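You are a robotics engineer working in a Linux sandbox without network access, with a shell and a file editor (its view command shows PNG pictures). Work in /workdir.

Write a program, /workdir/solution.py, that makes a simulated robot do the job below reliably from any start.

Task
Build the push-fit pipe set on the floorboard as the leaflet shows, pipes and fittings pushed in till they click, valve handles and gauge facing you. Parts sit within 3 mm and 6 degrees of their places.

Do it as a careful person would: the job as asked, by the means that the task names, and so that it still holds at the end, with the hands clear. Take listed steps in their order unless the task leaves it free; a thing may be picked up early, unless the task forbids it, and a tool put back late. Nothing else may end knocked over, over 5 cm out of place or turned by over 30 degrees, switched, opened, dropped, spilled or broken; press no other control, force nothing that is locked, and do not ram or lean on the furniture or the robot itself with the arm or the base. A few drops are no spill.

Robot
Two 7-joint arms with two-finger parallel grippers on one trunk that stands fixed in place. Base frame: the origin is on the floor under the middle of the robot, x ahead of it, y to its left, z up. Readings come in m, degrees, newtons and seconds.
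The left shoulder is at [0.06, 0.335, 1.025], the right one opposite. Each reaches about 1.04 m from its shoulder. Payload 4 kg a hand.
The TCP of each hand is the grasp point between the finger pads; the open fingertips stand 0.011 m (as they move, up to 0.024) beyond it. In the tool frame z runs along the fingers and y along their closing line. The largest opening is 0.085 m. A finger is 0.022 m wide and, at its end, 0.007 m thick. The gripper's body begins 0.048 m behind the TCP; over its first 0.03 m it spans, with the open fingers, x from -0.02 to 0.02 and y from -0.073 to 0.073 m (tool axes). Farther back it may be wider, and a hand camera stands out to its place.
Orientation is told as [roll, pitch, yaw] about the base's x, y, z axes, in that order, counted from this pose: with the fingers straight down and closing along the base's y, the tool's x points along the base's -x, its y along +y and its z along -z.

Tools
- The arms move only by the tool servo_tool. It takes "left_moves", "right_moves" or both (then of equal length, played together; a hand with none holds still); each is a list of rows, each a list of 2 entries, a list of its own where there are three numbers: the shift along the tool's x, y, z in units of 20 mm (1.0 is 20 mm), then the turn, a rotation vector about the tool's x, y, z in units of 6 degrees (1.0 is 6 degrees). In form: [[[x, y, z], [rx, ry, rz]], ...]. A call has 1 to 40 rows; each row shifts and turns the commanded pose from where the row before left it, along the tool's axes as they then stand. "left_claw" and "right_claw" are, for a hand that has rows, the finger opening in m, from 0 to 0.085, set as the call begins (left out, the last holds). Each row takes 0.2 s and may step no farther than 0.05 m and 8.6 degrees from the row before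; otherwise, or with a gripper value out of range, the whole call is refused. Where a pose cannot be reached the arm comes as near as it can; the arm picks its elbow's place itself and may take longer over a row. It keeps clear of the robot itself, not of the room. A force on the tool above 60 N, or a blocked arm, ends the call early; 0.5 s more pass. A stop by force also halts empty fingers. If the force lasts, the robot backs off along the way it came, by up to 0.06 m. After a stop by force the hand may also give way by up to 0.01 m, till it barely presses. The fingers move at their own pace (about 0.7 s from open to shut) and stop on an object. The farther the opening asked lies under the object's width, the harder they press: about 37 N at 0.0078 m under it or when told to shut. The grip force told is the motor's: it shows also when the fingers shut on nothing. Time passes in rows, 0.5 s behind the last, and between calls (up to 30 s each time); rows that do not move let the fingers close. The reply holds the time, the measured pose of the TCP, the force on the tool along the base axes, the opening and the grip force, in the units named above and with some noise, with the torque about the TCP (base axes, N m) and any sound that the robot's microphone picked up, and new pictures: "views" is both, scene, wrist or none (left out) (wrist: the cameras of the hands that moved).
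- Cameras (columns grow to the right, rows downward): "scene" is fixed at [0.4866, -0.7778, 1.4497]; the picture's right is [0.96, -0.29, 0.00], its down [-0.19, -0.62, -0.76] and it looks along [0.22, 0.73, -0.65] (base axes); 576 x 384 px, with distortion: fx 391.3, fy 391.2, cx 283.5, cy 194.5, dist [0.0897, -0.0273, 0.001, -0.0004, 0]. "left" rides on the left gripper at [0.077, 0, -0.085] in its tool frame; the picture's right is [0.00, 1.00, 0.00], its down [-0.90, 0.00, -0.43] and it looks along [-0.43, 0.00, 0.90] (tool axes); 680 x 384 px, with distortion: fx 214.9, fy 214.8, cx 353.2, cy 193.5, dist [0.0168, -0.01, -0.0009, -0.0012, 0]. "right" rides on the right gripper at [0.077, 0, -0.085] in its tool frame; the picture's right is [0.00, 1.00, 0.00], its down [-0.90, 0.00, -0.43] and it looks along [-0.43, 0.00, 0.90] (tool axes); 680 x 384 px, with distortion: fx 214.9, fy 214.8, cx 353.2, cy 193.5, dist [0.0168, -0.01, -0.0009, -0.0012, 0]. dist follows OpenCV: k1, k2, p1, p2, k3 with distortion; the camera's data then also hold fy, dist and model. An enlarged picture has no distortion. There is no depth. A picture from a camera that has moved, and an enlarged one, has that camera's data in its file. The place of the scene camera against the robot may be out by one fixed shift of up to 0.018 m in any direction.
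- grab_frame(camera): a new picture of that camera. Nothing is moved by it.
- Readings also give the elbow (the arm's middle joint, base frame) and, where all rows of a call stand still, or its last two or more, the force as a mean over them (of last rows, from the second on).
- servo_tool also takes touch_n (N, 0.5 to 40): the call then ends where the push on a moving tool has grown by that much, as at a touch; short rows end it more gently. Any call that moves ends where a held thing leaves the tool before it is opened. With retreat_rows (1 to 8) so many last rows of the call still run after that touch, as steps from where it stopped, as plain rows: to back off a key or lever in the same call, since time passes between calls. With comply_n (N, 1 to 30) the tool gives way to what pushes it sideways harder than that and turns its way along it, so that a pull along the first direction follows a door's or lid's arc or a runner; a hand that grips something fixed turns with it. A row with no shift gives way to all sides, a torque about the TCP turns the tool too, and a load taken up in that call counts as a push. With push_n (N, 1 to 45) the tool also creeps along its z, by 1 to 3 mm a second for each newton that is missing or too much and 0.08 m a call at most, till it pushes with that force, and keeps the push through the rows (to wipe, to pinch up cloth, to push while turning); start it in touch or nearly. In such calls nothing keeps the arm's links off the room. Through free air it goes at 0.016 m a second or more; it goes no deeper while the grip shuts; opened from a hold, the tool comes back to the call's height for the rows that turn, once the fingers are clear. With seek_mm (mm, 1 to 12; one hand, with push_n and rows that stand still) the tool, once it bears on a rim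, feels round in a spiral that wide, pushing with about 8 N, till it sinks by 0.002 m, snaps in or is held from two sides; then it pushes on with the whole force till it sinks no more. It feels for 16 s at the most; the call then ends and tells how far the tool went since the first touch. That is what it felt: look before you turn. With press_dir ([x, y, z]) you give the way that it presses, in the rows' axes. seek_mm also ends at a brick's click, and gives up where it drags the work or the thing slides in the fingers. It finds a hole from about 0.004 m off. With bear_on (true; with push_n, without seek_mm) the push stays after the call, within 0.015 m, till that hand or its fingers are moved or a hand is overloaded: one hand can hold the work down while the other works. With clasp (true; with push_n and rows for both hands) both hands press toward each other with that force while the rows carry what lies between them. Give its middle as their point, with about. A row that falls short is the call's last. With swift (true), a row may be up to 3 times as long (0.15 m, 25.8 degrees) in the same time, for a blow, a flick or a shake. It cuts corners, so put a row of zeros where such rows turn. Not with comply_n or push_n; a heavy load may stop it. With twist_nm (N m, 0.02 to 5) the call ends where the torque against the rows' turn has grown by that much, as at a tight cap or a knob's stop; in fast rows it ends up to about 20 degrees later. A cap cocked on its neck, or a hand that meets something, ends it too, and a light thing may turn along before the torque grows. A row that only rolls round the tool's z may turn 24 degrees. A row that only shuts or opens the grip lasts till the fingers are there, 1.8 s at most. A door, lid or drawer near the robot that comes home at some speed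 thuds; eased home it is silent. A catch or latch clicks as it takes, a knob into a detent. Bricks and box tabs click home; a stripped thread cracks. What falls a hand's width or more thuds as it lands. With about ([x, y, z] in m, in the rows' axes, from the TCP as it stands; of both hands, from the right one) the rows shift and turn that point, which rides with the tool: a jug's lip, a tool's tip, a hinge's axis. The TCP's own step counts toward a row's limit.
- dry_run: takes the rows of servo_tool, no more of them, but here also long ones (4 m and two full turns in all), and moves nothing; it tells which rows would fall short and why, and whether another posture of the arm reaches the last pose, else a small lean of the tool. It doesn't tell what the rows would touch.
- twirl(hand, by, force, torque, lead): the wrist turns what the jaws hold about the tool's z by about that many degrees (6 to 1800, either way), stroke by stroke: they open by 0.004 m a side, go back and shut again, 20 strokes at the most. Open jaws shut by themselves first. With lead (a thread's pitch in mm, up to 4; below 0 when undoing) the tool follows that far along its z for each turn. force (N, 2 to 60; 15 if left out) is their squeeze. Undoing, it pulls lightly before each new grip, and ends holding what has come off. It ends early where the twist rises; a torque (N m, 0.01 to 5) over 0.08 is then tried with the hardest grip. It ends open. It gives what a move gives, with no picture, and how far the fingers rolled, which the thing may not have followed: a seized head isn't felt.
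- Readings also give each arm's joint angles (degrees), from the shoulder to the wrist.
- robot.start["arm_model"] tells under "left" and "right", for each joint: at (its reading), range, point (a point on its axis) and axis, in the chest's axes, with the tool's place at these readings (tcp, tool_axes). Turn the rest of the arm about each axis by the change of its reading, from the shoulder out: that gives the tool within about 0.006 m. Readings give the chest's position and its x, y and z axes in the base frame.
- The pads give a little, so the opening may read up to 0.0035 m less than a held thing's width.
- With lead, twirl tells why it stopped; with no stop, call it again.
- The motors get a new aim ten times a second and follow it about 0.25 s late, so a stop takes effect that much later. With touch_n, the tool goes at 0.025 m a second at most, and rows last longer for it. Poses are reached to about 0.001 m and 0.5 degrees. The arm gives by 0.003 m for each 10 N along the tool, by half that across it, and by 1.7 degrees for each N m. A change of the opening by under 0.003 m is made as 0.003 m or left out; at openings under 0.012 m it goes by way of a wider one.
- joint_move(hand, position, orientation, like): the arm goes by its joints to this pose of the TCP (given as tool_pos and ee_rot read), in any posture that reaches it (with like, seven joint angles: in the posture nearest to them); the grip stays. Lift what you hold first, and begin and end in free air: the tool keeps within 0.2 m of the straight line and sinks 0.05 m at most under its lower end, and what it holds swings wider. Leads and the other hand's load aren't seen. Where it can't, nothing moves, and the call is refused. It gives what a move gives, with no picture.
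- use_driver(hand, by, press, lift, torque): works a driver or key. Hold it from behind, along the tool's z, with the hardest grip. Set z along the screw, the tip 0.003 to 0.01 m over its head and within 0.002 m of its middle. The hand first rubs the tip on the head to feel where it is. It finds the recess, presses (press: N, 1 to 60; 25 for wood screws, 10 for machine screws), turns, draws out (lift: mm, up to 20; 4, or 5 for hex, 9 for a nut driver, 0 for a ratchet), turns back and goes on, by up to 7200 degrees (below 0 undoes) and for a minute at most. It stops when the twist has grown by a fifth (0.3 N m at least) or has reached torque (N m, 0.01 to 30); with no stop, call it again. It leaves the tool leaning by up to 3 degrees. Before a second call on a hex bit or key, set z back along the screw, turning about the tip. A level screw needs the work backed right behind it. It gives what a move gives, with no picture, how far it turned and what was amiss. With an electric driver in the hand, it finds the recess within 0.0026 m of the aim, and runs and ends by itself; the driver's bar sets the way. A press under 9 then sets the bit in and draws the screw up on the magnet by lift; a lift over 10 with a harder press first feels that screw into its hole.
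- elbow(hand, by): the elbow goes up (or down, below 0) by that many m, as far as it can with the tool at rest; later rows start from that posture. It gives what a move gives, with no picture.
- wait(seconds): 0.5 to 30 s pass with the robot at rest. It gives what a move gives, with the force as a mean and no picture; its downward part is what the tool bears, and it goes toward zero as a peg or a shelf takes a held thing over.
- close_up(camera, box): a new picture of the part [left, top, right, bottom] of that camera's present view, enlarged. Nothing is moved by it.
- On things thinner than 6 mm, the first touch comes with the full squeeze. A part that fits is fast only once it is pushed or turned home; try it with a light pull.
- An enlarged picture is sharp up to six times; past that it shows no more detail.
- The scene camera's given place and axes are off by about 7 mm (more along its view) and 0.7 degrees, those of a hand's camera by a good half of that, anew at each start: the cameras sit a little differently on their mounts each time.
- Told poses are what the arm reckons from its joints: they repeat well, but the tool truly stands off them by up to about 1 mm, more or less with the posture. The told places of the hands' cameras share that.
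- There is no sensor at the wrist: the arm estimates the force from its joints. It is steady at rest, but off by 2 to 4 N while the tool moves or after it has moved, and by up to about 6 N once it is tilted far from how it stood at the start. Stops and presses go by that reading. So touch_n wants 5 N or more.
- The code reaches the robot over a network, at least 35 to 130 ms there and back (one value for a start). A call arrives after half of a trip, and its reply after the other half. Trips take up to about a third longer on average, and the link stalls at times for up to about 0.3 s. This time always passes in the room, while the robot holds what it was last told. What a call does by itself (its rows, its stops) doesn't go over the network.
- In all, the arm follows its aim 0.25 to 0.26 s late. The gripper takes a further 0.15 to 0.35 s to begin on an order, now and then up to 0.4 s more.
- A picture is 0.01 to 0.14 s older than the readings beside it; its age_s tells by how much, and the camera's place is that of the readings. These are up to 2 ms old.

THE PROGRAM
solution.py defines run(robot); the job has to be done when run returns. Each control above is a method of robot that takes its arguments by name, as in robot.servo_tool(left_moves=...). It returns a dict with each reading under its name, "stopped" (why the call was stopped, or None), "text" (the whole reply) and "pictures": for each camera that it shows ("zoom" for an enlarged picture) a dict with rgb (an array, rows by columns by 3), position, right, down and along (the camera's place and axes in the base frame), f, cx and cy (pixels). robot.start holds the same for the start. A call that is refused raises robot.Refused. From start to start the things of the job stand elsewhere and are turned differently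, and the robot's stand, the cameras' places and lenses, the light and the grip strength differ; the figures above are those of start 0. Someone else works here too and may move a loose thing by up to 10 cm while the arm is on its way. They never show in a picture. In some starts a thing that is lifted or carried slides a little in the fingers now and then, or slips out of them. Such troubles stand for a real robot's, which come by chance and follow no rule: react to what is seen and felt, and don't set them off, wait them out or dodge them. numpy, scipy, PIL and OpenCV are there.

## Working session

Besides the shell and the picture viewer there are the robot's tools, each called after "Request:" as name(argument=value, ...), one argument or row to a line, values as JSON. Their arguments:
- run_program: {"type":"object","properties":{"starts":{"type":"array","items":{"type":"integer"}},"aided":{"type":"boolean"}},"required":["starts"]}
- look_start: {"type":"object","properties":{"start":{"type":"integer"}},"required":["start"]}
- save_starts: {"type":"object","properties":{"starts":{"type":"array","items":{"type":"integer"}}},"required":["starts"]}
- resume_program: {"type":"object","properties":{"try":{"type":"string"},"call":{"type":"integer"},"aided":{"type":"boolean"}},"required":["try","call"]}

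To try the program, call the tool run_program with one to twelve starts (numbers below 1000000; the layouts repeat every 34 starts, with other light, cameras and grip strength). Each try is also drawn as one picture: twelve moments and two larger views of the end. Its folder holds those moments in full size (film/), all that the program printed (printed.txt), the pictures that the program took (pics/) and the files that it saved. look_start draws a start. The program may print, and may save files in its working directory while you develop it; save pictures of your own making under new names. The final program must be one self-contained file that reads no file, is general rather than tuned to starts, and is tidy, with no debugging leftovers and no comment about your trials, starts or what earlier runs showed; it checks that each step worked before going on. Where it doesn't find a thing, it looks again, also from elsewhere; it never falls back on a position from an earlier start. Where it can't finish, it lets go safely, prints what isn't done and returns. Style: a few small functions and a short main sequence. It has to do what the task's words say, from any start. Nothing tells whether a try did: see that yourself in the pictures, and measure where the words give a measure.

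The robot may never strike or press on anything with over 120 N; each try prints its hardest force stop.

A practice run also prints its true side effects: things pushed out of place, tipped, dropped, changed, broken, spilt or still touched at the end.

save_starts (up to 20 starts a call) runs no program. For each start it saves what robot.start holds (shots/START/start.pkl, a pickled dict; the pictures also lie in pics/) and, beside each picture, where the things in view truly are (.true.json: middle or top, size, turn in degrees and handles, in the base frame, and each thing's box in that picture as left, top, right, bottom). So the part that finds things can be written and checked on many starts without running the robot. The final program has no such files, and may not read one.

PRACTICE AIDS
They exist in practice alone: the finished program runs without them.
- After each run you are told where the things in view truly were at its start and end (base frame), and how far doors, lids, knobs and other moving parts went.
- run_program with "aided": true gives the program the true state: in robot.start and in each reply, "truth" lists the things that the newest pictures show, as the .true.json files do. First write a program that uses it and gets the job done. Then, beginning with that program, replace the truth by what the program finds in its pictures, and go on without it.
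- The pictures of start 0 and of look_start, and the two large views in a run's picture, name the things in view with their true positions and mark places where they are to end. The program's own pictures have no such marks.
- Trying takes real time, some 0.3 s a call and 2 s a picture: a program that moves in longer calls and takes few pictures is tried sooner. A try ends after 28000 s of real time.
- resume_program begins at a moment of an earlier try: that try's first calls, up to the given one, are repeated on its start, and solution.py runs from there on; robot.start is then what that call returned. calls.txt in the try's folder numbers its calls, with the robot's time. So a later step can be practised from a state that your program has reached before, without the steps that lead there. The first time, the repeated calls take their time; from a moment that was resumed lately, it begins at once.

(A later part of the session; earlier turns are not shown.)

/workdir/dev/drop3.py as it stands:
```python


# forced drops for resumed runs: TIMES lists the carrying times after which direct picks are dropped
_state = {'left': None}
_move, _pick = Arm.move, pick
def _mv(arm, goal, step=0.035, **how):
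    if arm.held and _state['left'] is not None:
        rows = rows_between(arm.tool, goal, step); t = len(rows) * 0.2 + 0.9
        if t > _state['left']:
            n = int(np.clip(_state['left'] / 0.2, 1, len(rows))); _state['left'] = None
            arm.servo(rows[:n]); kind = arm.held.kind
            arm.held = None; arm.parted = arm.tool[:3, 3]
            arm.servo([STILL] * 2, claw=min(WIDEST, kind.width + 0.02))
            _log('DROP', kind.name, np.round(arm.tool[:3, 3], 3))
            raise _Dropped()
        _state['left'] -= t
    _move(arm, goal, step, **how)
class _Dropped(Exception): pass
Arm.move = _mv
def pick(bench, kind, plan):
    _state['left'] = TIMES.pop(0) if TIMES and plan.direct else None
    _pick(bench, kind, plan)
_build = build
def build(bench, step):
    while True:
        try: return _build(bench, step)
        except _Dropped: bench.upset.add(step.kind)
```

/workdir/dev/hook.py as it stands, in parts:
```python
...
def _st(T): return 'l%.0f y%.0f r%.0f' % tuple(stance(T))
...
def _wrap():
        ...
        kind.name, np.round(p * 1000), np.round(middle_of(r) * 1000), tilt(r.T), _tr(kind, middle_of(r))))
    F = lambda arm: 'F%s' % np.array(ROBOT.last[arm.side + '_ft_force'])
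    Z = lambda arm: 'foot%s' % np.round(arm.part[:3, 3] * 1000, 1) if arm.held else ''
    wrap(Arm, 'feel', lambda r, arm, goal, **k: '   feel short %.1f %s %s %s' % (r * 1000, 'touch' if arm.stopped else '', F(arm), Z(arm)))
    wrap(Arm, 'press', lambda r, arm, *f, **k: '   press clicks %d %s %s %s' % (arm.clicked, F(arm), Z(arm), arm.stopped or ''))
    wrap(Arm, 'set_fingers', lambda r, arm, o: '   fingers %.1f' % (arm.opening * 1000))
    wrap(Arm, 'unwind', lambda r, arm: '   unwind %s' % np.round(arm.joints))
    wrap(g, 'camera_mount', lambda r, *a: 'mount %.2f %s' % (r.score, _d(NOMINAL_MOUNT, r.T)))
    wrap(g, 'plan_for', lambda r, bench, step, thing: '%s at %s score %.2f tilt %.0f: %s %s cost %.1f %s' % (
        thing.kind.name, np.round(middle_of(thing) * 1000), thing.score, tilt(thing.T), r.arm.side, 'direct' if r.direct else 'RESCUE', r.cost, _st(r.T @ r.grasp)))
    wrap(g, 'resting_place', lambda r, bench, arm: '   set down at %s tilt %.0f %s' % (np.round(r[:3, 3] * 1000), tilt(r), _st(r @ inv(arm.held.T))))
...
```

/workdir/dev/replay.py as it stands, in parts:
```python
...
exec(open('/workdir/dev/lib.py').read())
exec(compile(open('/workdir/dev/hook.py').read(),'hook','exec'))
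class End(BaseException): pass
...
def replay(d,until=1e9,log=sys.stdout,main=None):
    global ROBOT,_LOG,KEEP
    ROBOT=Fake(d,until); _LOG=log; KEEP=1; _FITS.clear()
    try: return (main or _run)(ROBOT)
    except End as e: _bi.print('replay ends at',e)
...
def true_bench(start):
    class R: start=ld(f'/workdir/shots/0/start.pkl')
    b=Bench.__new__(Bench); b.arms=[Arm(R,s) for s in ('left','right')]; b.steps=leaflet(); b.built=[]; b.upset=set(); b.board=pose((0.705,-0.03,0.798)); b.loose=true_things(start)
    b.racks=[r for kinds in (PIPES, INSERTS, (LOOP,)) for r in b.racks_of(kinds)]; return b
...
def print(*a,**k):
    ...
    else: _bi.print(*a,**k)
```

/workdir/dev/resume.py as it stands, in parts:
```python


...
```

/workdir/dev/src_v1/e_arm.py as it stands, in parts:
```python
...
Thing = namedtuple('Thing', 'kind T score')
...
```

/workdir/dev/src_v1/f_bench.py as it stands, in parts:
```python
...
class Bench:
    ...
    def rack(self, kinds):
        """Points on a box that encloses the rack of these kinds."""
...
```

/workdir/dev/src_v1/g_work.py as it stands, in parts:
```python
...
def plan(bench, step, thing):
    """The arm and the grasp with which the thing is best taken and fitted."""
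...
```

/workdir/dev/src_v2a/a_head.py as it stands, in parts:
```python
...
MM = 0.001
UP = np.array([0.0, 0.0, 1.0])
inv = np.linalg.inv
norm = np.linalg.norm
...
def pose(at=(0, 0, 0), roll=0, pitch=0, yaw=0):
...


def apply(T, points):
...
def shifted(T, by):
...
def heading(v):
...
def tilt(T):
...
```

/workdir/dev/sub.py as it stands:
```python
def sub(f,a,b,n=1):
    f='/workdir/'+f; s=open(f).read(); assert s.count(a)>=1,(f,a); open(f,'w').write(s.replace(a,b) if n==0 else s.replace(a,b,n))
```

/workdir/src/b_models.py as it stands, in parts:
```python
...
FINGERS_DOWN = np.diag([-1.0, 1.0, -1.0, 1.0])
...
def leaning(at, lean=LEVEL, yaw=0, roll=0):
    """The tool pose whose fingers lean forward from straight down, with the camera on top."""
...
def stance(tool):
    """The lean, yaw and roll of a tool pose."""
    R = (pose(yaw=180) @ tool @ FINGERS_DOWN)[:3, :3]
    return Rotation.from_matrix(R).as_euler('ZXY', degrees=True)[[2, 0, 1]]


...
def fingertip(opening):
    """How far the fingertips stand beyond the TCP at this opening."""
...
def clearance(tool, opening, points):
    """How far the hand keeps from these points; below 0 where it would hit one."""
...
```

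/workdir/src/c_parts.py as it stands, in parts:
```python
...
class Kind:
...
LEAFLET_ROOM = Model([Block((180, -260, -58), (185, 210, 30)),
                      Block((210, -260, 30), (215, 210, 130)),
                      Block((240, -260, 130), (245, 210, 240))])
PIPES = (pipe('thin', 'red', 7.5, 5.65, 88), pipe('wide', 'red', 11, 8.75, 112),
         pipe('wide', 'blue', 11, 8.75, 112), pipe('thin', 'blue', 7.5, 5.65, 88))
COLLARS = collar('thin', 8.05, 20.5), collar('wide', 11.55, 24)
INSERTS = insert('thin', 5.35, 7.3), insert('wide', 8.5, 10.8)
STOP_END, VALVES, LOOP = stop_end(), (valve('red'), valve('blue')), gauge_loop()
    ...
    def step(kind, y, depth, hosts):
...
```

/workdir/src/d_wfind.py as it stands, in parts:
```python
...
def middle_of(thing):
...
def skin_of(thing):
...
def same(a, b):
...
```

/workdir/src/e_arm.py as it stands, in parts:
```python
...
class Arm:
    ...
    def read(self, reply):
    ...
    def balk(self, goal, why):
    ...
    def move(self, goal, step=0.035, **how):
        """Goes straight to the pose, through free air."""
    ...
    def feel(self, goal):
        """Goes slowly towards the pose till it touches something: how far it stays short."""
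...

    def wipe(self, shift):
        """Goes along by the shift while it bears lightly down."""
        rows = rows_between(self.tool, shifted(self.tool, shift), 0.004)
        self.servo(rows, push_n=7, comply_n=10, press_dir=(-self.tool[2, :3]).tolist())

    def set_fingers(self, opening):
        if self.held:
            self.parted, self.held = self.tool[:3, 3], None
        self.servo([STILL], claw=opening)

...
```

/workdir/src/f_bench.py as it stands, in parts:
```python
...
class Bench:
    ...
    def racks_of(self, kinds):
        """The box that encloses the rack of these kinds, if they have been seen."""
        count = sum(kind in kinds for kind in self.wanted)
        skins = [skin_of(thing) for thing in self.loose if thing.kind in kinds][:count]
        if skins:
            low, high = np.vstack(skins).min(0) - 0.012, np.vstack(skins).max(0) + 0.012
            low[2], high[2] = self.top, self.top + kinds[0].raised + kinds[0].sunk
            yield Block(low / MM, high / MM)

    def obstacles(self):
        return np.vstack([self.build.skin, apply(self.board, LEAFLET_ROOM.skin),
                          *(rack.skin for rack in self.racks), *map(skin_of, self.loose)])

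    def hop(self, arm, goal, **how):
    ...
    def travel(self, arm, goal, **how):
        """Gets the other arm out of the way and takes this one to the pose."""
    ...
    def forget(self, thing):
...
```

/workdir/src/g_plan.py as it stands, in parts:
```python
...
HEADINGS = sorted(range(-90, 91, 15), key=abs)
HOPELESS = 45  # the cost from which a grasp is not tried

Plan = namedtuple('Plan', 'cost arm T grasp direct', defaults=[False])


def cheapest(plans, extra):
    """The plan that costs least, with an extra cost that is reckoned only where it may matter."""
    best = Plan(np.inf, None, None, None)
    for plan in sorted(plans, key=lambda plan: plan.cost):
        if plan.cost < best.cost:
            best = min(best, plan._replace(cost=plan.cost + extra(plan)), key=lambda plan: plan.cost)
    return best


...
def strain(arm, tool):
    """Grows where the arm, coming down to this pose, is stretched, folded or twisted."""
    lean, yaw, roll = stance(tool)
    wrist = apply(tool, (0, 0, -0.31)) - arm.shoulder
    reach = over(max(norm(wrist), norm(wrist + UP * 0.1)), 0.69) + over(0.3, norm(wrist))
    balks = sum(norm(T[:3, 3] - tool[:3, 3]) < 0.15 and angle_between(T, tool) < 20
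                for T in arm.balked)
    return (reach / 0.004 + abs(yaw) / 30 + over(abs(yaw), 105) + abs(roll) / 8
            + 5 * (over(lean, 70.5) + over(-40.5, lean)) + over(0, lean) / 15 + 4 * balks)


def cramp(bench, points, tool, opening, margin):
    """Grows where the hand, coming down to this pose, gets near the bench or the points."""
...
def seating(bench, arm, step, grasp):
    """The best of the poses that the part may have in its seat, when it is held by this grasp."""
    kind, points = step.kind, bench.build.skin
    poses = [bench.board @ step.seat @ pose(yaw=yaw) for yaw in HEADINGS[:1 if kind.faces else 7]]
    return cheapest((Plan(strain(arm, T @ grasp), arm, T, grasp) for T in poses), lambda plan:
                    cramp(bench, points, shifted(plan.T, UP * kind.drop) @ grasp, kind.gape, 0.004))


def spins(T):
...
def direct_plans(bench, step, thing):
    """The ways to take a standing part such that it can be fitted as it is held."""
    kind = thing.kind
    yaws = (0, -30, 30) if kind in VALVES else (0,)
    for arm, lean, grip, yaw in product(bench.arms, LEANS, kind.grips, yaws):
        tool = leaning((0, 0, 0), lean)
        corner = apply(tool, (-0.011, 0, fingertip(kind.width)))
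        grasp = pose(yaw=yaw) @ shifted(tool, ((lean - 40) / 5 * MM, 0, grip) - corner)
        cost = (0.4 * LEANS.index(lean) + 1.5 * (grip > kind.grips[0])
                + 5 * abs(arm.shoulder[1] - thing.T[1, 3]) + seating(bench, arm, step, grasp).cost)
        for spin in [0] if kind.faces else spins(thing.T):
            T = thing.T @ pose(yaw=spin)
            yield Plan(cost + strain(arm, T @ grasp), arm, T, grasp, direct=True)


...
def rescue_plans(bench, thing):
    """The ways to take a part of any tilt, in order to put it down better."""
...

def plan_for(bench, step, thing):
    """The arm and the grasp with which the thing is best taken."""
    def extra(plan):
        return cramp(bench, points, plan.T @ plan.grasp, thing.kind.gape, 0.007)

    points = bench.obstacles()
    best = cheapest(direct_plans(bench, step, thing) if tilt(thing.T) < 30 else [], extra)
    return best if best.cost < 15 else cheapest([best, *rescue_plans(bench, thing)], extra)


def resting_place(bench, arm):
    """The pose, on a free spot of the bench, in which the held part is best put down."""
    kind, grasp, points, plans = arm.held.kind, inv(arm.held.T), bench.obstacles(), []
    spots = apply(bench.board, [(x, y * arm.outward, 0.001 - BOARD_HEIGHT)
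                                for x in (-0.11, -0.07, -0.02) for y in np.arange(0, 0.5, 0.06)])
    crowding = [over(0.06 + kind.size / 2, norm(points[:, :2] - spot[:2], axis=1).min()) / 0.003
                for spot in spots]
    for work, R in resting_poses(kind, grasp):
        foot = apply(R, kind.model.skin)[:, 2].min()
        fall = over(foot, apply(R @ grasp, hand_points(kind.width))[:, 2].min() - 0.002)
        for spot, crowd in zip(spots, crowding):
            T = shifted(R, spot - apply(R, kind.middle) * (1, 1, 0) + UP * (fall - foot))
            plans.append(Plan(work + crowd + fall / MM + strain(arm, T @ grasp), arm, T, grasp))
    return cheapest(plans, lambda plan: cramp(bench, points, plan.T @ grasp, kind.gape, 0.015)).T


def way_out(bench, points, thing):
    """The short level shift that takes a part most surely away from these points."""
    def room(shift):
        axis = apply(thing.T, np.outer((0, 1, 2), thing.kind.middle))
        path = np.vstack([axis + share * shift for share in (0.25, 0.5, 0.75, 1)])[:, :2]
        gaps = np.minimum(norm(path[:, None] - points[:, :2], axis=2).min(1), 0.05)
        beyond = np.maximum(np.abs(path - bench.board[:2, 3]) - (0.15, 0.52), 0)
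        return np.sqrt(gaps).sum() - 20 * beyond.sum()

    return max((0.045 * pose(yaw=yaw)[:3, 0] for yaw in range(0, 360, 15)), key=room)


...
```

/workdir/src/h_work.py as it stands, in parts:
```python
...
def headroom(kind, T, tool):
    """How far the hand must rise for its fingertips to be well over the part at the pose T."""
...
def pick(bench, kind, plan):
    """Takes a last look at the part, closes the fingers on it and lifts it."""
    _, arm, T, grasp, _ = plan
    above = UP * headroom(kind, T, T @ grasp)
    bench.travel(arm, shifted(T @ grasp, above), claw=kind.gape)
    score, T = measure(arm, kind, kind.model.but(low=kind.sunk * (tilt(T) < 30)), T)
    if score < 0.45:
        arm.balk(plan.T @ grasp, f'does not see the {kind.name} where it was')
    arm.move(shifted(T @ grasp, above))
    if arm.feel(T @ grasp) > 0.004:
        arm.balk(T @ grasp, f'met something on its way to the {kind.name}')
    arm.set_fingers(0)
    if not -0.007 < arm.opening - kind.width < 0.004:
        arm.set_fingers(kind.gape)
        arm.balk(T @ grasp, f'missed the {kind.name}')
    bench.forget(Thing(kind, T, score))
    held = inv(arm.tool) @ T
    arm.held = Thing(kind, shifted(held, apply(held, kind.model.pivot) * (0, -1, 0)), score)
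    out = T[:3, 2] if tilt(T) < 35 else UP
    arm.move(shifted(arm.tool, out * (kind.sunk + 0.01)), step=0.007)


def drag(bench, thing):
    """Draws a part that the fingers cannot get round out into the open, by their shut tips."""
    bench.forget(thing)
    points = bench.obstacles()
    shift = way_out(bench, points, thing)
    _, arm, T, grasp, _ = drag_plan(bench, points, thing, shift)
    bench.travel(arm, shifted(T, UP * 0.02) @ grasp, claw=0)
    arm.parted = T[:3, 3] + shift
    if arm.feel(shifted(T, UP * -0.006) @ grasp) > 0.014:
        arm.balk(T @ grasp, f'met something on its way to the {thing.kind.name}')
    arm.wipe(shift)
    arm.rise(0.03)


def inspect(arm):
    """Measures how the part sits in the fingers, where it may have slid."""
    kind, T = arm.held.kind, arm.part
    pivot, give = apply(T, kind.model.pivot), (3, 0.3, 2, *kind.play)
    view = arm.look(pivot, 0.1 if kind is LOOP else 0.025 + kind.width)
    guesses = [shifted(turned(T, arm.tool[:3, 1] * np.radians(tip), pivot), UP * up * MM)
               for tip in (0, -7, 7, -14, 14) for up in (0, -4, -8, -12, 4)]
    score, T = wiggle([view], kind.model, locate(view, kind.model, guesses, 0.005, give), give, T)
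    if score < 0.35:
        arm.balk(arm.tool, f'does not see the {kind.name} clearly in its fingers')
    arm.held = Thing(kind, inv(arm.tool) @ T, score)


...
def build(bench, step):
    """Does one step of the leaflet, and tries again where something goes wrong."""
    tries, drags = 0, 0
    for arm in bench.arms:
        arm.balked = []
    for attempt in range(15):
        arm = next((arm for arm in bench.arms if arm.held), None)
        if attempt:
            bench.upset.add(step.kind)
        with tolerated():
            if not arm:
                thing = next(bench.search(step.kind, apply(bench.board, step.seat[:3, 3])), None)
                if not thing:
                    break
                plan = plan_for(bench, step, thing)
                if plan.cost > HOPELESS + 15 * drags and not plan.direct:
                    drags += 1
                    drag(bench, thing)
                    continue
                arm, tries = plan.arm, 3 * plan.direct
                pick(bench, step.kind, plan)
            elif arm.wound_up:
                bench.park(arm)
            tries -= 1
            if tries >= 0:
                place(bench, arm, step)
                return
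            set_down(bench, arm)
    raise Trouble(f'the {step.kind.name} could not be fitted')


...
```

```bash
cd /workdir; awk '$1>=520 && $1<=680' runs/028_start45/log.txt | cut -c1-150; echo; awk '$1>=770 && $1<=880' runs/028_start47/log.txt | cut -c1-150; echo;  awk '$1>=540 && $1<=620' runs/028_start47/log.txt | cut -c1-150; awk '$1>=400 && $1<=470' runs/028_start47/log.txt | cut -c1-150
```

```text
 520    fingers 21.1
 524 DROP wide insert [0.686 0.2   0.943]
 524 *** forced drop of the wide insert
 532    examine  0.77 wide insert seed [735. 197. 753.] at [739. 197. 750.] tilt 85 TRUE off [-0. -0.  1.] tilt 84 yaw -18
 532 wide insert at [739. 197. 750.] score 0.77 tilt 85: left RESCUE cost 41.8 l55 y-22 r-0 (3s)
 535    pick     0.80 d[ 0.2 -0.1  0.2] r[ 0. -0.  0.]
 537    feel short 13.0 touch F[-1.9 -2.1  1.8] 
 537 *** the left hand met something on its way to the wide insert
 545    examine  0.81 wide insert seed [739. 195. 763.] at [739. 197. 750.] tilt 85 TRUE off [-0.  0.  1.] tilt 84 yaw -18
 545 wide insert at [739. 197. 750.] score 0.81 tilt 85: left RESCUE cost 47.7 l45 y-22 r0 (3s)
 548    feel short 8.7 touch F[ 0.9 -0.7  2.4] 
 559    examine  0.77 wide insert seed [735. 197. 746.] at [738. 195. 750.] tilt 84 TRUE off [-0.  0.  1.] tilt 84 yaw -85
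 559 wide insert at [738. 195. 750.] score 0.77 tilt 84: left RESCUE cost 42.2 l54 y-21 r-0 (3s)
 562    pick     0.77 d[-0.6 -0.2  0.3] r[0. 0. 0.]
 564    feel short 12.8 touch F[-0.5 -0.1  4.4] 
 564 *** the left hand met something on its way to the wide insert
 567    unwind [-12.  16.   0.  90.  -8.  50.  17.]
 573    examine  0.77 wide insert seed [738. 193. 763.] at [738. 195. 750.] tilt 84 TRUE off [-0.  0.  1.] tilt 84 yaw -85
 573 wide insert at [738. 195. 750.] score 0.77 tilt 84: left RESCUE cost 43.0 l4 y-21 r0 (3s)
 576    pick     0.74 d[-0.3  0.  -0. ] r[-0.  0. -0.]
 578    feel short 11.7 touch F[-0.2  1.5  1.4] 
 578 *** the left hand met something on its way to the wide insert
 585    examine  0.79 wide insert seed [738. 193. 763.] at [738. 195. 749.] tilt 85 TRUE off [ 0. -0. -0.] tilt 84 yaw -85
 585 wide insert at [738. 195. 749.] score 0.79 tilt 85: left RESCUE cost 45.0 l25 y-21 r-0 (4s)
 588    pick     0.69 d[-1.   0.   0.4] r[-0.  0. -0.]
 590    feel short 12.0 touch F[-0.8  0.5  0.6] 
 590 *** the left hand met something on its way to the wide insert
 597    examine  0.75 wide insert seed [738. 193. 763.] at [738. 195. 750.] tilt 84 TRUE off [-0.  0.  1.] tilt 84 yaw -85
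 597 wide insert at [738. 195. 750.] score 0.75 tilt 84: left RESCUE cost 46.1 l54 y-21 r-0 (4s)
 600    pick     0.80 d[ 0.7 -0.1  0. ] r[-0.  0.  0.]
 602    feel short 13.8 touch F[-2.6 -0.9  2.3] 
 602 *** the left hand met something on its way to the wide insert
 610    examine  0.78 wide insert seed [738. 194. 763.] at [738. 195. 748.] tilt 85 TRUE off [ 0.  0. -1.] tilt 84 yaw -85
 610 wide insert at [738. 195. 748.] score 0.78 tilt 85: left RESCUE cost 45.9 l5 y-21 r-0 (4s)
 613    pick     0.76 d[-1.3  0.4  0.3] r[-0.  0. -0.]
 615    feel short 12.0 touch F[-0.9  0.8  3.4] 
 615 *** the left hand met something on its way to the wide insert
 622    examine  0.76 wide insert seed [738. 193. 762.] at [738. 195. 750.] tilt 85 TRUE off [-0.  0.  1.] tilt 84 yaw -85
 622 wide insert at [738. 195. 750.] score 0.76 tilt 85: left RESCUE cost 47.5 l24 y-20 r15 (4s)
 625    pick     0.67 d[-0.8 -0.5  0.1] r[-0.  0. -0.]
 627    feel short 17.2 touch F[-0.9 -0.9  1.8] 
 627 *** the left hand met something on its way to the wide insert
 634    examine  0.76 wide insert seed [738. 192. 763.] at [738. 195. 749.] tilt 85 TRUE off [-0.  0.  0.] tilt 84 yaw -85
 634 wide insert at [738. 195. 749.] score 0.76 tilt 85: left RESCUE cost 51.0 l55 y-21 r0 (4s)
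 637    pick     0.80 d[-0.8 -0.   0.3] r[ 0.  0. -0.]
 639    feel short 11.8 touch F[-0.9 -0.5  3.5] 
 639 *** the left hand met something on its way to the wide insert
 642    unwind [-13.  16.  -0.  90.  -7.  50.  17.]
 648    examine  0.80 wide insert seed [738. 192. 762.] at [738. 195. 750.] tilt 83 TRUE off [-0.  0.  1.] tilt 84 yaw -85
 648 wide insert at [738. 195. 750.] score 0.80 tilt 83: left RESCUE cost 51.0 l32 y-19 r15 (4s)
 651    pick     0.78 d[ 0.2 -0.1  0.2] r[ 0.  0. -0.]
 653    feel short 0.6  F[-1.6 -0.5  1.9] 
 654    fingers 21.1
 655    set down at [609. 389. 752.] tilt 90 l40 y0 r-0
 659    inspect  0.55 d[ 0.5  0.3 -0.4] r[0.5 1.3 0. ]
 661    feel short 2.7 touch F[0.5 0.2 3. ] foot[609.  390.  750.3]
 662    fingers 34.7
 672    examine  0.83 wide insert seed [598. 389. 746.] at [596. 389. 750.] tilt 85 TRUE off [1. 1. 1.] tilt 84 yaw -82
 672 wide insert at [596. 389. 750.] score 0.83 tilt 85: left RESCUE cost 14.6 l45 y-1 r-0
 674    pick     0.78 d[0.  0.1 0.7] r[-0. -0.  0.]
 676    feel short 0.5  F[0.  0.8 1.6] 
 677    fingers 20.8
 678    set down at [594. 449. 741.] tilt 0 l-40 y-60 r0

 770    fingers 34.7
 773 DROP red valve [ 0.837 -0.223  0.927]
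 773 *** forced drop of the red valve
 781    examine  0.73 red valve seed [ 882. -258.  753.] at [ 899. -259.  757.] tilt 90 TRUE off [-0.  7.  2.] tilt 90 yaw 90 (6s)
 781 red valve at [ 899. -259.  757.] score 0.73 tilt 90: right RESCUE cost 85.8 l50 y-0 r1 (5s)
 785    feel short 8.2 touch F[-0.6  0.8  1.8] 
 787 *** the right hand does not reach [ 0.85 -0.24  0.83]
 796    examine  0.85 red valve seed [ 882. -246.  746.] at [ 871. -237.  757.] tilt 90 TRUE off [-5.  5.  2.] tilt 90 yaw 133 (6s)
 796 red valve at [ 871. -237.  757.] score 0.85 tilt 90: right RESCUE cost 62.1 l20 y43 r16
 799    feel short 8.3 touch F[-0.6  1.8  1.7] 
 811    examine  0.79 red valve seed [ 834. -234.  802.] at [ 851. -228.  757.] tilt 90 TRUE off [-8.  2. -2.] tilt 90 yaw -14 (6s)
 811 red valve at [ 851. -228.  757.] score 0.79 tilt 90: right RESCUE cost 74.4 l20 y76 r15 (7s)
 815    pick     0.74 d[-0.3 -1.1 -0.4] r[ 0.   0.  -0.9]
 817    feel short 16.9 touch F[0.3 2.4 2.9] 
 817 *** the right hand met something on its way to the red valve
 829    examine  0.78 red valve seed [ 870. -218.  746.] at [ 851. -228.  757.] tilt 90 TRUE off [-8.  2. -2.] tilt 90 yaw -14 (6s)
 829 red valve at [ 851. -228.  757.] score 0.78 tilt 90: right RESCUE cost 79.1 l20 y76 r16 (9s)
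 832    feel short 7.3 touch F[-1.4  1.1  3.6] 
 843    examine  0.80 red valve seed [ 862. -206.  746.] at [ 849. -219.  757.] tilt 90 TRUE off [-5.  1. -5.] tilt 90 yaw -14 (7s)
 843 red valve at [ 849. -219.  757.] score 0.80 tilt 90: right RESCUE cost 76.3 l20 y76 r15 (8s)
 847    pick     0.74 d[ 0.1 -0.5 -0.4] r[-0.   0.  -7.4]
 849    feel short 1.1  F[0.2 2.7 1.4] 
 850    fingers 49.3
 851    fingers 51.3
 851 *** the right hand missed the red valve
 863    examine  0.82 red valve seed [ 882. -214.  746.] at [ 856. -219.  757.] tilt 90 TRUE off [-7.  2.  2.] tilt 90 yaw 167 (7s)
 863 red valve at [ 856. -219.  757.] score 0.82 tilt 90: right RESCUE cost 80.6 l-10 y-103 r-16 (9s)
 865 *** the right hand does not reach [ 0.86 -0.19  1.06]
 875    examine  0.81 red valve seed [ 882. -210.  746.] at [ 856. -219.  757.] tilt 90 TRUE off [-7.  2.  2.] tilt 90 yaw 167 (7s)
 875 red valve at [ 856. -219.  757.] score 0.81 tilt 90: right RESCUE cost 80.6 l-10 y-103 r-16 (9s)
 877 *** the right hand does not reach [ 0.86 -0.19  1.06]

 540    feel short 0.4  F[-3.6 -1.3  1.4] 
 541    fingers 21.1
 544 DROP wide insert [0.691 0.267 0.848]
 544 *** forced drop of the wide insert
 553    examine  0.76 wide insert seed [735. 258. 753.] at [733. 258. 749.] tilt 85 TRUE off [ 0.  0. -1.] tilt 84 yaw -104
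 553 wide insert at [733. 258. 749.] score 0.76 tilt 85: left RESCUE cost 31.8 l5 y-10 r-0
 556    pick     0.60 d[-0.   0.2  0.4] r[-0.  0. -0.]
 558    feel short 20.4 touch F[-3.7  0.3  0.3] 
 558 *** the left hand met something on its way to the wide insert
 565    examine  0.82 wide insert seed [733. 258. 762.] at [733. 258. 750.] tilt 85 TRUE off [-0. -0. -0.] tilt 84 yaw -104
 565 wide insert at [733. 258. 750.] score 0.82 tilt 85: left RESCUE cost 32.6 l24 y-8 r15
 568    pick     0.71 d[-0.5 -0.3 -0.1] r[0. 0. 0.]
 570    feel short 17.9 touch F[-3.  -1.6  1.6] 
 570 *** the left hand met something on its way to the wide insert
 577    examine  0.84 wide insert seed [734. 257. 762.] at [733. 258. 749.] tilt 85 TRUE off [ 0. -0. -1.] tilt 84 yaw -104
 577 wide insert at [733. 258. 749.] score 0.84 tilt 85: left RESCUE cost 37.5 l5 y-10 r-0
 580    pick     0.61 d[-0.1 -0.1  0.3] r[-0.  0.  0.]
 582    feel short 20.6 touch F[-4.9 -1.5  2.1] 
 582 *** the left hand met something on its way to the wide insert
 589    examine  0.81 wide insert seed [734. 257. 762.] at [732. 258. 751.] tilt 84 TRUE off [-1.  0.  1.] tilt 84 yaw -104
 589 wide insert at [732. 258. 751.] score 0.81 tilt 84: left RESCUE cost 34.6 l34 y-8 r15
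 592    pick     0.74 d[-0.  -0.3 -0.2] r[0. 0. 0.]
 594    feel short 0.9  F[-4.1  0.9  1.2] 
 595    fingers 16.3
 596    set down at [610. 391. 751.] tilt 90 l40 y0 r0
 600    inspect  0.71 d[-1.1  0.4 -0.1] r[ 0.2 -0.3 -0. ]
 602    feel short 6.1 touch F[-2.2 -2.1  1.7] foot[610.3 390.4 753.3]
 603    fingers 34.3
 613    examine  0.84 wide insert seed [600. 390. 746.] at [596. 390. 750.] tilt 85 TRUE off [-1.  0.  1.] tilt 84 yaw -98
 613 wide insert at [596. 390. 750.] score 0.84 tilt 85: left RESCUE cost 14.6 l45 y1 r-0
 615    pick     0.81 d[ 0.2 -0.2 -0.2] r[-0. -0. -0.]
 617    feel short 0.5  F[-2.2 -0.2  1.6] 
 618    fingers 20.7
 619    set down at [596. 451. 741.] tilt 0 l-40 y-60 r-0
 400    feel short 0.6  F[-1.7 -0.3  2.1] 
 401    fingers 14.3
 405 DROP thin insert [0.642 0.171 0.916]
 405 *** forced drop of the thin insert
 413    examine  0.71 thin insert seed [651. 150. 746.] at [646. 155. 747.] tilt 87 TRUE off [-0.  0.  1.] tilt 85 yaw -117
 413 thin insert at [646. 155. 747.] score 0.71 tilt 87: left RESCUE cost 40.0 l23 y-44 r0 (4s)
 416    pick     0.81 d[ 0.2 -0.1 -0.2] r[ 0. -0. -0.]
 418    feel short 1.0  F[-2.9  0.3  2.9] 
 419    fingers 13.9
 420    set down at [596. 376. 749.] tilt 90 l20 y89 r0
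 424    inspect  0.24 d[-3.7 -0.4 -0.3] r[-0.1  0.3  0. ]
 424 *** the left hand does not see the thin insert clearly in its fingers
 426    feel short 2.0  F[-3.8 -2.1  4.6] foot[596.3 376.2 747.2]
 427    fingers 27.2
 436    examine  0.70 thin insert seed [600. 394. 746.] at [597. 388. 748.] tilt 86 TRUE off [-1.  0.  2.] tilt 85 yaw 151
 436 thin insert at [597. 388. 748.] score 0.70 tilt 86: left RESCUE cost 14.1 l-16 y73 r0
 438    pick     0.78 d[ 0.9 -0.3  0.4] r[-0. -0. -0.]
 440    feel short 0.7  F[-2.9  0.6  3.9] 
 441    fingers 14.3
 442    set down at [636. 390. 741.] tilt 0 l70 y0 r0
 445    inspect  0.77 d[-0.  -0.1 -0.1] r[-0.4 -0.6 -0. ]
 447    feel short 3.9  F[-3.6 -2.6  6.3] foot[637.3 390.6 740.4]
 448    fingers 27.5
 451    unwind [-14.  16.  -2.  90.  -6.  49.  15.]
 459    examine  0.89 thin insert seed [636. 390. 767.] at [639. 391. 754.] tilt 4 TRUE off [ 1.  0. -0.] tilt 0 yaw 15
 459 thin insert at [639. 391. 754.] score 0.89 tilt 4: left direct cost 0.7 l28 y7 r-2
 461    pick     0.79 d[-0.2  0.1  0.6] r[-0.  0.  0.]
 463    feel short 0.6  F[-4.  -1.3  2.5] 
 464    fingers 13.9
 466 *** the thin insert slipped out of the fingers
```

```bash
cd /workdir && python - <<'E'
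exec(open('dev/sub.py').read())
s=open('src/g_plan.py').read(); s=s[:s.index('\n\ndef way_out')]
s+='''

def sweep_plans(bench, points, thing):
    """The ways to push a part along, with the shut fingers set behind it, at T, facing it."""
    axis = apply(thing.T, np.outer((0, 1, 2), thing.kind.middle))
    for course in range(0, 360, 15):
        T = pose(middle_of(thing), yaw=course)
        x, y, z = apply(inv(T), skin_of(thing)).T
        T = T @ pose((x[np.abs(y) < 0.015].min() - 0.016, 0, 0.6 * z.min()))
        path = np.vstack([axis + share * SWEEP * T[:3, 0] for share in (0.2, 0.45, 0.7)])[:, :2]
        gaps = norm(path[:, None] - points[:, :2], axis=2).min(1)
        beyond = np.maximum(np.abs(path - bench.board[:2, 3] + (0.05, 0)) - (0.09, 0.5), 0)
        cost = np.mean(0.3 / (gaps + 0.005) + beyond.sum(1) / 0.002)
        for arm, lean, yaw in product(bench.arms, range(-30, 61, 15), HEADINGS):
            tool = leaning((0, 0, 0), lean, yaw)
            tool = shifted(tool, T[:3, 3] - apply(tool, (0, 0, fingertip(0))) + UP * abs(lean) / 7e3)
            yield Plan(cost + strain(arm, tool) + abs(lean) / 30, arm, T, inv(T) @ tool)


def sweep_plan(bench, thing):
    """The best way to push a hemmed-in part, which the bench has forgotten, into the open."""
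    def extra(plan):
        tools = [plan.T @ pose((share * SWEEP, 0, 0)) @ plan.grasp for share in (0, 0.5, 1)]
        return (cramp(bench, skin_of(thing), tools[0], 0, 0.002)
                + max(cramp(bench, points, tool, 0, 0.004) for tool in tools))

    points = bench.obstacles()
    return cheapest(sweep_plans(bench, points, thing), extra)
'''
open('src/g_plan.py','w').write(s)
sub('src/g_plan.py',"HOPELESS = 45  # the cost from which a grasp is not tried\n","SWEEP = 0.06  # how far the fingers go when they push a part along\n")
sub('src/g_plan.py',"balks = sum(norm(T[:3, 3] - tool[:3, 3]) < 0.15","balks = sum(norm(T[:2, 3] - tool[:2, 3]) < 0.1")
sub('src/g_plan.py',"plan.T @ plan.grasp, thing.kind.gape, 0.007)","plan.T @ plan.grasp, gape(thing.kind, plan), 0.007)")
sub('src/g_plan.py','''def plan_for(''','''def gape(kind, plan):
    """How wide the fingers open for this plan: less for a part that lies where it fell."""
    return kind.gape if plan.direct else kind.gape - 0.008


def plan_for(''')
sub('src/h_work.py',"shifted(T @ grasp, above), claw=kind.gape)","shifted(T @ grasp, above), claw=gape(kind, plan))")
sub('src/h_work.py',"        arm.set_fingers(kind.gape)\n","        arm.set_fingers(max(gape(kind, plan), arm.opening + 0.004))\n")
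s=open('src/h_work.py').read(); a=s.index('def drag('); b=s.index('def inspect(')
s=s[:a]+'''def sweep(bench, thing):
    """Pushes a part that the fingers cannot get round out into the open."""
    bench.forget(thing)
    _, arm, T, grasp, _ = sweep_plan(bench, thing)
    above = UP * headroom(thing.kind, thing.T, T @ grasp)
    bench.travel(arm, shifted(T @ grasp, above), claw=0)
    arm.parted = apply(T, (SWEEP, 0, 0))
    if arm.feel(T @ grasp) > 0.006:
        arm.balk(T @ grasp, f'met something on its way behind the {thing.kind.name}')
    arm.feel(shifted(arm.tool, SWEEP * T[:3, 0]))
    arm.move(shifted(arm.tool, above - 0.005 * T[:3, 0]), step=0.02)


'''+s[b:]
open('src/h_work.py','w').write(s)
s=open('src/e_arm.py').read(); a=s.index('    def wipe('); b=s.index('    def set_fingers(')
open('src/e_arm.py','w').write(s[:a]+s[b:])
sub('src/h_work.py',"tries, drags = 0, 0","tries, hopeless = 0, 45")
sub('src/h_work.py','''                if plan.cost > HOPELESS + 15 * drags and not plan.direct:
                    drags += 1
                    drag(bench, thing)
                    continue
                arm, tries = plan.arm, 3 * plan.direct
                pick(bench, step.kind, plan)
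''','''                if plan.cost > hopeless and not plan.direct:
                    hopeless += 15
                    sweep(bench, thing)
                    continue
                arm, tries, hopeless = plan.arm, 3 * plan.direct, hopeless - 12
                pick(bench, step.kind, plan)
                hopeless = 45
''')
sub('src/f_bench.py','''        skins = [skin_of(thing) for thing in self.loose if thing.kind in kinds][:count]
        if skins:
            low, high = np.vstack(skins).min(0) - 0.012, np.vstack(skins).max(0) + 0.012
''','''        things = [thing for thing in self.loose if thing.kind in kinds][:count]
        feet = [(thing.T @ solid.at)[:3, 3] for thing in things
                for solid in thing.kind.model.solids if solid.at[2, 3] == 0]
        if feet:
            low, high = np.min(feet, axis=0) - 0.0185, np.max(feet, axis=0) + 0.0185
''')
E
cat > dev/t20.py <<'E'
"""plans for hemmed-in parts"""
exec(open('/workdir/dev/replay.py').read())
def case(start,n,kind,mid,head,tl=90):
    b=true_bench(start); b.built=[Thing(s.kind,b.board@s.seat,1) for s in b.steps[:n]]
    for t in b.built:
        b.loose.remove(next(x for x in b.loose if x.kind is t.kind))
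    b.loose.remove(next(x for x in b.loose if x.kind is kind))
    R=pose(yaw=head,pitch=tl); th=Thing(kind,shifted(R,np.array(mid)*MM-apply(R,kind.middle)),0.8); b.loose.append(th)
    t0=time.process_time(); p=plan_for(b,b.steps[n],th); t1=time.process_time()
    tool=p.T@p.grasp; pts=b.obstacles()
    print(kind.name,mid,head,'grasp %.1f'%p.cost,p.arm.side,_st(tool),'room %.1f'%(1000*clearance(tool,gape(kind,p),pts)),'%.0fs'%(t1-t0),end=' | ')
    b.forget(th); p=sweep_plan(b,th); tool=p.T@p.grasp
    print('sweep %.1f'%p.cost,p.arm.side,'course %.0f'%heading(p.T[:3,0]),_st(tool),np.round(p.T[:3,3]*1000),'room',[round(1000*clearance(shifted(tool,s*SWEEP*p.T[:3,0]),0,b.obstacles()),1) for s in (0,.5,1)],'%.0fs'%(time.process_time()-t1))
if __name__=='__main__':
    print([(np.round(r.low*1000),np.round(r.high*1000)) for r in true_bench(11).racks])
    case(11,10,INSERTS[1],(739,197,750),-22,85); case(13,10,INSERTS[1],(733,258,749),-10,85); case(3,9,INSERTS[1],(778,186,750),6,84)
    case(13,10,INSERTS[1],(735,258,749),90,85); case(13,10,INSERTS[1],(746,258,749),90,85)
    case(13,14,VALVES[0],(899,-259,757),0); case(13,14,VALVES[0],(851,-228,757),76); case(13,14,VALVES[0],(780,-30,757),90)
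    case(13,0,PIPES[0],(735,258,747.5),90); case(13,0,PIPES[0],(749,258,747.5),90); case(13,1,PIPES[1],(645,0,751),90); case(13,1,PIPES[1],(868,250,751),90)
    case(13,4,COLLARS[0],(735,258,745.5),0,180)
E
python dev/t20.py
```

```text
[(array([757., 207., 740.]), array([853., 334., 768.])), (array([624., 179., 740.]), array([716., 286., 756.])), (array([ 806., -392.,  740.]), array([ 843., -268.,  760.]))]Traceback (most recent call last):
  File "/workdir/dev/t20.py", line 16, in <module>
    case(11,10,INSERTS[1],(739,197,750),-22,85); case(13,10,INSERTS[1],(733,258,749),-10,85); case(3,9,INSERTS[1],(778,186,750),6,84)
    ~~~~^^^^^^^^^^^^^^^^^^^^^^^^^^^^^^^^^^^^^^^
  File "/workdir/dev/t20.py", line 9, in case
    t0=time.process_time(); p=plan_for(b,b.steps[n],th); t1=time.process_time()
                              ~~~~~~~~^^^^^^^^^^^^^^^^^
  File "hook", line 42, in w
  File "hook", line 21, in _log
NameError: name 'ROBOT' is not defined
```

```bash
cd /workdir && sed -i '2a class ROBOT: n=0; last={}\n_LOG=open("/dev/null","w")' dev/t20.py && python dev/t20.py
```

```text
[(array([757., 207., 740.]), array([853., 334., 768.])), (array([624., 179., 740.]), array([716., 286., 756.])), (array([ 806., -392.,  740.]), array([ 843., -268.,  760.]))]
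wide insert (739, 197, 750) -22 grasp 42.3 left l5 y-22 r0 room 1.7 2s | sweep 18.8 left course -90 l30 y-30 r0 [739. 225. 744.] room [np.float64(2.2), np.float64(3.5), np.float64(3.9)] 5s
wide insert (733, 258, 749) -10 grasp 37.1 left l5 y-10 r0 room 3.5 2s | sweep 23.8 left course 90 l15 y-0 r0 [733. 229. 743.] room [np.float64(2.2), np.float64(2.2), np.float64(2.2)] 1s
wide insert (778, 186, 750) 6 grasp 64.2 left l26 y8 r-15 room -2.7 5s | sweep 20.6 left course 180 l15 y-0 r0 [810. 186. 744.] room [np.float64(4.5), np.float64(4.5), np.float64(4.5)] 3s
wide insert (735, 258, 749) 90 grasp 48.4 left l-15 y90 r0 room -3.7 4s | sweep 17.6 left course 90 l15 y-90 r0 [735. 227. 743.] room [np.float64(2.5), np.float64(2.5), np.float64(2.5)] 3s
wide insert (746, 258, 749) 90 grasp 49.4 left l-15 y90 r0 room -3.6 4s | sweep 26.8 left course 90 l45 y15 r0 [746. 227. 743.] room [np.float64(1.8), np.float64(1.4), np.float64(1.6)] 7s
red valve (899, -259, 757) 0 grasp 69.7 right l40 y-0 r15 room -1.9 3s | sweep 164.2 right course -15 l45 y-15 r-0 [ 846. -245.  746.] room [np.float64(-6.8), np.float64(-2.7), np.float64(-5.2)] 74s
red valve (851, -228, 757) 76 grasp 75.8 right l0 y76 r15 room -2.3 8s | sweep 76.1 right course -75 l30 y-15 r0 [ 837. -174.  746.] room [np.float64(8.1), np.float64(12.6), np.float64(10.8)] 13s
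red valve (780, -30, 757) 90 grasp 79.5 left l-30 y90 r0 room -6.1 20s | sweep 55.6 right course 105 l0 y-0 r0 [794. -83. 746.] room [np.float64(8.4), np.float64(8.4), np.float64(6.8)] 81s
thin red pipe (735, 258, 747.5) 90 grasp 51.3 left l-20 y90 r0 room -4.0 7s | sweep 20.8 left course 90 l0 y-90 r0 [735. 198. 743.] room [np.float64(2.5), np.float64(2.5), np.float64(2.5)] 8s
thin red pipe (749, 258, 747.5) 90 grasp 53.7 left l-20 y90 r0 room -3.9 7s | sweep 45.2 left course -90 l30 y-30 r0 [749. 318. 743.] room [np.float64(-1.5), np.float64(-1.8), np.float64(-1.5)] 28s
wide red pipe (645, 0, 751) 90 grasp 57.6 left l-20 y90 r15 room -4.5 13s | sweep 22.4 left course -90 l60 y-30 r0 [645.  72. 744.] room [np.float64(3.8), np.float64(3.9), np.float64(4.5)] 33s
wide red pipe (868, 250, 751) 90 grasp 68.8 left l-20 y90 r15 room -2.0 4s | sweep 120.8 left course -105 l0 y45 r0 [887. 320. 744.] room [np.float64(12.1), np.float64(8.2), np.float64(1.7)] 38s
thin collar (735, 258, 745.5) 0 grasp 106.2 left l60 y-15 r0 room -3.5 10s | sweep 17.3 left course 90 l15 y-90 r0 [735. 222. 742.] room [np.float64(2.5), np.float64(2.5), np.float64(2.5)] 3s/workdir/src/g_plan.py:118: UserWarning: Gimbal lock detected. Setting third angle to zero since it is not possible to uniquely determine all angles.
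  return best if best.cost < 15 else cheapest([best, *rescue_plans(bench, thing)], extra)
```

```bash
cd /workdir && python - <<'E'
exec(open('dev/sub.py').read())
sub('src/b_models.py','''    R = (pose(yaw=180) @ tool @ FINGERS_DOWN)[:3, :3]
    return Rotation.from_matrix(R).as_euler('ZXY', degrees=True)[[2, 0, 1]]
''','''    x, y, z = tool[:3, :3].T
    return np.degrees([np.arctan2(x[2], -z[2]), np.arctan2(y[0], -y[1]), np.arcsin(0.999999 * y[2])])
''')
sub('src/f_bench.py','''    def obstacles(self):
        return np.vstack([self.build.skin, apply(self.board, LEAFLET_ROOM.skin),
                          *(rack.skin for rack in self.racks), *map(skin_of, self.loose)])
''','''    def obstacles(self, but=None):
        loose = [skin_of(thing) for thing in self.loose if not (but and same(thing, but))]
        return np.vstack([self.build.skin, apply(self.board, LEAFLET_ROOM.skin),
                          *(rack.skin for rack in self.racks), *loose])
''')
s=open('src/g_plan.py').read()
a=s.index('\n\ndef sweep_plans'); sweep=s[a:s.index('\n\ndef sweep_plan(')]; s=s[:a]
a=s.index('\n\ndef gape('); b=s.index('\n\ndef resting_place')
s=s[:a]+sweep.replace("def sweep_plans(bench, points, thing):","def sweep_plans(bench, points, thing, reluctance):").replace("cost = np.mean(","cost = reluctance + np.mean(").replace("arm, T, inv(T) @ tool)","arm, T, inv(T) @ tool, 'sweep')")+'''

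def gape(kind, plan):
    """How wide the fingers are set for this plan."""
    return {'fit': kind.gape, 'right': kind.gape - 0.008, 'sweep': 0}[plan.aim]


def plan_for(bench, step, thing, reluctance):
    """Whether the thing is best taken to be fitted or to be righted, or swept free, and how."""
    def extra(plan):
        tool, opening = plan.T @ plan.grasp, gape(thing.kind, plan)
        if plan.aim != 'sweep':
            return cramp(bench, points, tool, opening, 0.007)
        tools = [shifted(tool, share * SWEEP * plan.T[:3, 0]) for share in (0, 0.5, 1)]
        return (cramp(bench, skin_of(thing), tool, opening, 0.002)
                + max(cramp(bench, others, T, opening, 0.004) for T in tools))

    points, others = bench.obstacles(), bench.obstacles(but=thing)
    best = cheapest(direct_plans(bench, step, thing) if tilt(thing.T) < 30 else [], extra)
    if best.cost > 15:
        best = cheapest(rescue_plans(bench, thing), extra, best)
    if best.aim != 'fit' and best.cost > reluctance:
        best = cheapest(sweep_plans(bench, others, thing, reluctance), extra, best)
    return best
'''+s[b:]
open('src/g_plan.py','w').write(s)
sub('src/g_plan.py',"'cost arm T grasp direct', defaults=[False])","'cost arm T grasp aim', defaults=[None] * 4)")
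sub('src/g_plan.py','''def cheapest(plans, extra):
    """The plan that costs least, with an extra cost that is reckoned only where it may matter."""
    best = Plan(np.inf, None, None, None)
''','''def cheapest(plans, extra, best=Plan(np.inf)):
    """The plan that costs least, with an extra cost that is reckoned only where it may matter."""
''')
sub('src/g_plan.py',"arm, T, grasp, direct=True)","arm, T, grasp, 'fit')")
sub('src/g_plan.py',"strain(arm, T @ grasp), arm, T, grasp)\n\n\ndef sweep","strain(arm, T @ grasp), arm, T, grasp, 'right')\n\n\ndef sweep")
sub('src/h_work.py','''def sweep(bench, thing):
    """Pushes a part that the fingers cannot get round out into the open."""
    bench.forget(thing)
    _, arm, T, grasp, _ = sweep_plan(bench, thing)
''','''def sweep(bench, thing, plan):
    """Pushes a part that the fingers cannot get round out into the open."""
    _, arm, T, grasp, _ = plan
''')
sub('src/h_work.py',"    arm.parted = apply(T, (SWEEP, 0, 0))\n","    bench.forget(thing)\n    arm.parted = apply(T, (SWEEP, 0, 0))\n")
sub('src/h_work.py',"tries, hopeless = 0, 45","tries, misses = 0, 0")
sub('src/h_work.py','''                plan = plan_for(bench, step, thing)
                if plan.cost > hopeless and not plan.direct:
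                    hopeless += 15
                    sweep(bench, thing)
                    continue
                arm, tries, hopeless = plan.arm, 3 * plan.direct, hopeless - 12
                pick(bench, step.kind, plan)
                hopeless = 45
''','''                plan = plan_for(bench, step, thing, reluctance=25 - 10 * misses)
                if plan.aim == 'sweep':
                    misses = min(misses, 1) - 1
                    sweep(bench, thing, plan)
                    continue
                arm, tries, misses = plan.arm, 3 * (plan.aim == 'fit'), misses + 1
                pick(bench, step.kind, plan)
                misses = 0
''')
sub('dev/hook.py',"lambda r, bench, step, thing: '%s at","lambda r, bench, step, thing, *a, **k: '%s at")
sub('dev/hook.py',"'direct' if r.direct else 'RESCUE', r.cost, _st(r.T @ r.grasp)))","{'fit': 'direct', 'right': 'RESCUE', 'sweep': 'SWEEP %.0f' % heading(r.T[:3, 0])}[r.aim], r.cost, _st(r.T @ r.grasp)))")
sub('dev/drop3.py',"plan.direct","plan.aim == 'fit'")
s=open('dev/t20.py').read(); a=s.index("    t0=time.process_time(); p=plan_for"); b=s.index("if __name__")
open('dev/t20.py','w').write(s[:a]+'''    t0=time.process_time(); p=plan_for(b,b.steps[n],th,25); tool=p.T@p.grasp
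    print(kind.name,mid,head,p.aim,'%.1f'%p.cost,p.arm.side,_st(tool),'course %.0f'%heading(p.T[:3,0]),'room %.1f'%(1000*clearance(tool,gape(kind,p),b.obstacles())),'%.0fs'%(time.process_time()-t0))
'''+s[b:])
E
python - <<'E'
exec(open('/workdir/dev/lib.py').read())
for a in [(25,0,0),(-30,80,10),(70,-100,-20),(10,170,5)]: print(stance(leaning((0,0,0),*a)))
E
python dev/t20.py; grep -n "direct" dev/t6.py
```

```text
[25. -0.  0.]
[-30.  80.  10.]
[  70. -100.  -20.]
[ 10. 170.   5.]
[(array([757., 207., 740.]), array([853., 334., 768.])), (array([624., 179., 740.]), array([716., 286., 756.])), (array([ 806., -392.,  740.]), array([ 843., -268.,  760.]))]
wide insert (739, 197, 750) -22 right 42.3 left l5 y-22 r0 course -22 room 1.7 4s
wide insert (733, 258, 749) -10 right 37.1 left l5 y-10 r0 course -10 room 3.5 2s
wide insert (778, 186, 750) 6 sweep 45.6 left l15 y-0 r0 course 180 room 2.7 8s
wide insert (735, 258, 749) 90 sweep 42.6 left l15 y-90 r0 course 90 room 1.9 7s
wide insert (746, 258, 749) 90 right 49.4 left l-15 y90 r0 course 90 room -3.6 10s
red valve (899, -259, 757) 0 right 69.7 right l40 y-0 r15 course 0 room -1.9 3s
red valve (851, -228, 757) 76 right 75.8 right l-0 y76 r15 course 56 room -2.3 8s
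red valve (780, -30, 757) 90 right 79.5 left l-30 y90 r0 course 90 room -6.1 101s
thin red pipe (735, 258, 747.5) 90 sweep 45.8 left l0 y-90 r0 course 90 room 2.5 14s
thin red pipe (749, 258, 747.5) 90 right 53.7 left l-20 y90 r0 course 90 room -3.9 21s
wide red pipe (645, 0, 751) 90 sweep 47.4 left l60 y-30 r0 course -90 room 3.8 41s
wide red pipe (868, 250, 751) 90 right 68.8 left l-20 y90 r15 course 90 room -2.0 4s
thin collar (735, 258, 745.5) 0 sweep 42.3 left l15 y-90 r0 course 90 room 2.5 9s
11:            if st==0 or p.cost>4: out.append('%s %s%s %.1f(%.1f) %s/%s'%(s.kind.name,p.arm.side[0],'' if p.direct else ' RESCUE',p.cost,q.cost,_st(p.T@p.grasp),_st(q.T@p.grasp)))
```

```bash
cd /workdir && sed -i "s/'' if p.direct else/'' if p.aim=='fit' else/; s/plan_for(b,s,\([a-z]*\))/plan_for(b,s,\1,25)/" dev/t6.py && (cat src/*.py dev/hook.py dev/resume.py; echo "BUILT, LAST, PARTED = 9, 9, (0.76, 0.17, 0.9)") > solution.py; sed -i 's/^    bench.racks = .*/    bench.racks = [Block(*b) for b in (((624,179,740),(716,286,756)),((757,207,740),(853,334,768)),((806,-392,740),(843,-268,760)))]/' dev/resume.py
```

```text
(no output)
```

Request:
resume_program(
  try="024_start37",
  call=347,
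  aided=true,
)

```text
start 37: the program ran to its end; ended at 686 s after 85 calls; force stops 0; side effects: none; picture: runs/029_start37/film.png
truly, at the start (base frame, m): thin pipe collar middle [0.58, 0.281, 0.745], turned -114.0 degrees; thin pipe insert middle [0.642, 0.267, 0.762], turned -90.0 degrees; wide pipe collar middle [0.564, -0.185, 0.745], turned -77.0 degrees; wide pipe insert middle [0.698, 0.197, 0.762], turned -90.0 degrees; wide pipe collar middle [0.757, 0.394, 0.745], turned -88.0 degrees; wide pipe insert middle [0.698, 0.267, 0.762], turned -90.0 degrees; thin pipe collar middle [0.641, -0.273, 0.745], turned -58.0 degrees; thin pipe insert middle [0.642, 0.197, 0.762], turned -90.0 degrees; thin red pipe middle [0.775, 0.225, 0.79], turned -90.0 degrees; push-fit stop end middle [0.559, -0.303, 0.755], turned -117.0 degrees; wide red pipe middle [0.835, 0.315, 0.802], turned -90.0 degrees; red service valve middle [0.827, -0.216, 0.776], turned -78.0 degrees; wide blue pipe middle [0.835, 0.225, 0.802], turned -90.0 degrees; blue service valve middle [0.728, -0.278, 0.776], turned -109.0 degrees; thin blue pipe middle [0.775, 0.315, 0.79], turned -90.0 degrees; push-fit stop end middle [0.662, -0.408, 0.755], turned -119.0 degrees
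truly, at the end (base frame, m): thin pipe collar middle [0.705, 0.088, 0.803], turned -119.0 degrees; thin pipe insert middle [0.642, 0.267, 0.762], turned -90.0 degrees; wide pipe collar middle [0.705, 0.013, 0.803], turned -77.0 degrees; wide pipe insert middle [0.735, 0.187, 0.749], turned -64.0 degrees; wide pipe collar middle [0.705, -0.073, 0.803], turned -88.0 degrees; wide pipe insert middle [0.705, 0.013, 0.864], turned -89.0 degrees; thin pipe collar middle [0.705, -0.148, 0.803], turned 159.0 degrees; thin pipe insert middle [0.705, 0.088, 0.84], turned -84.0 degrees; thin red pipe middle [0.705, 0.088, 0.808], turned -90.0 degrees; push-fit stop end middle [0.559, -0.303, 0.755], turned -117.0 degrees; wide red pipe middle [0.705, 0.013, 0.82], turned -90.0 degrees; red service valve middle [0.827, -0.216, 0.776], turned -78.0 degrees; wide blue pipe middle [0.705, -0.073, 0.82], turned -90.0 degrees; blue service valve middle [0.728, -0.278, 0.776], turned -109.0 degrees; thin blue pipe middle [0.705, -0.148, 0.808], turned -90.0 degrees; push-fit stop end middle [0.662, -0.408, 0.755], turned -119.0 degrees
[60] the left hand does not reach [0.74 0.19 0.88]
[85] cpu 43 s
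```

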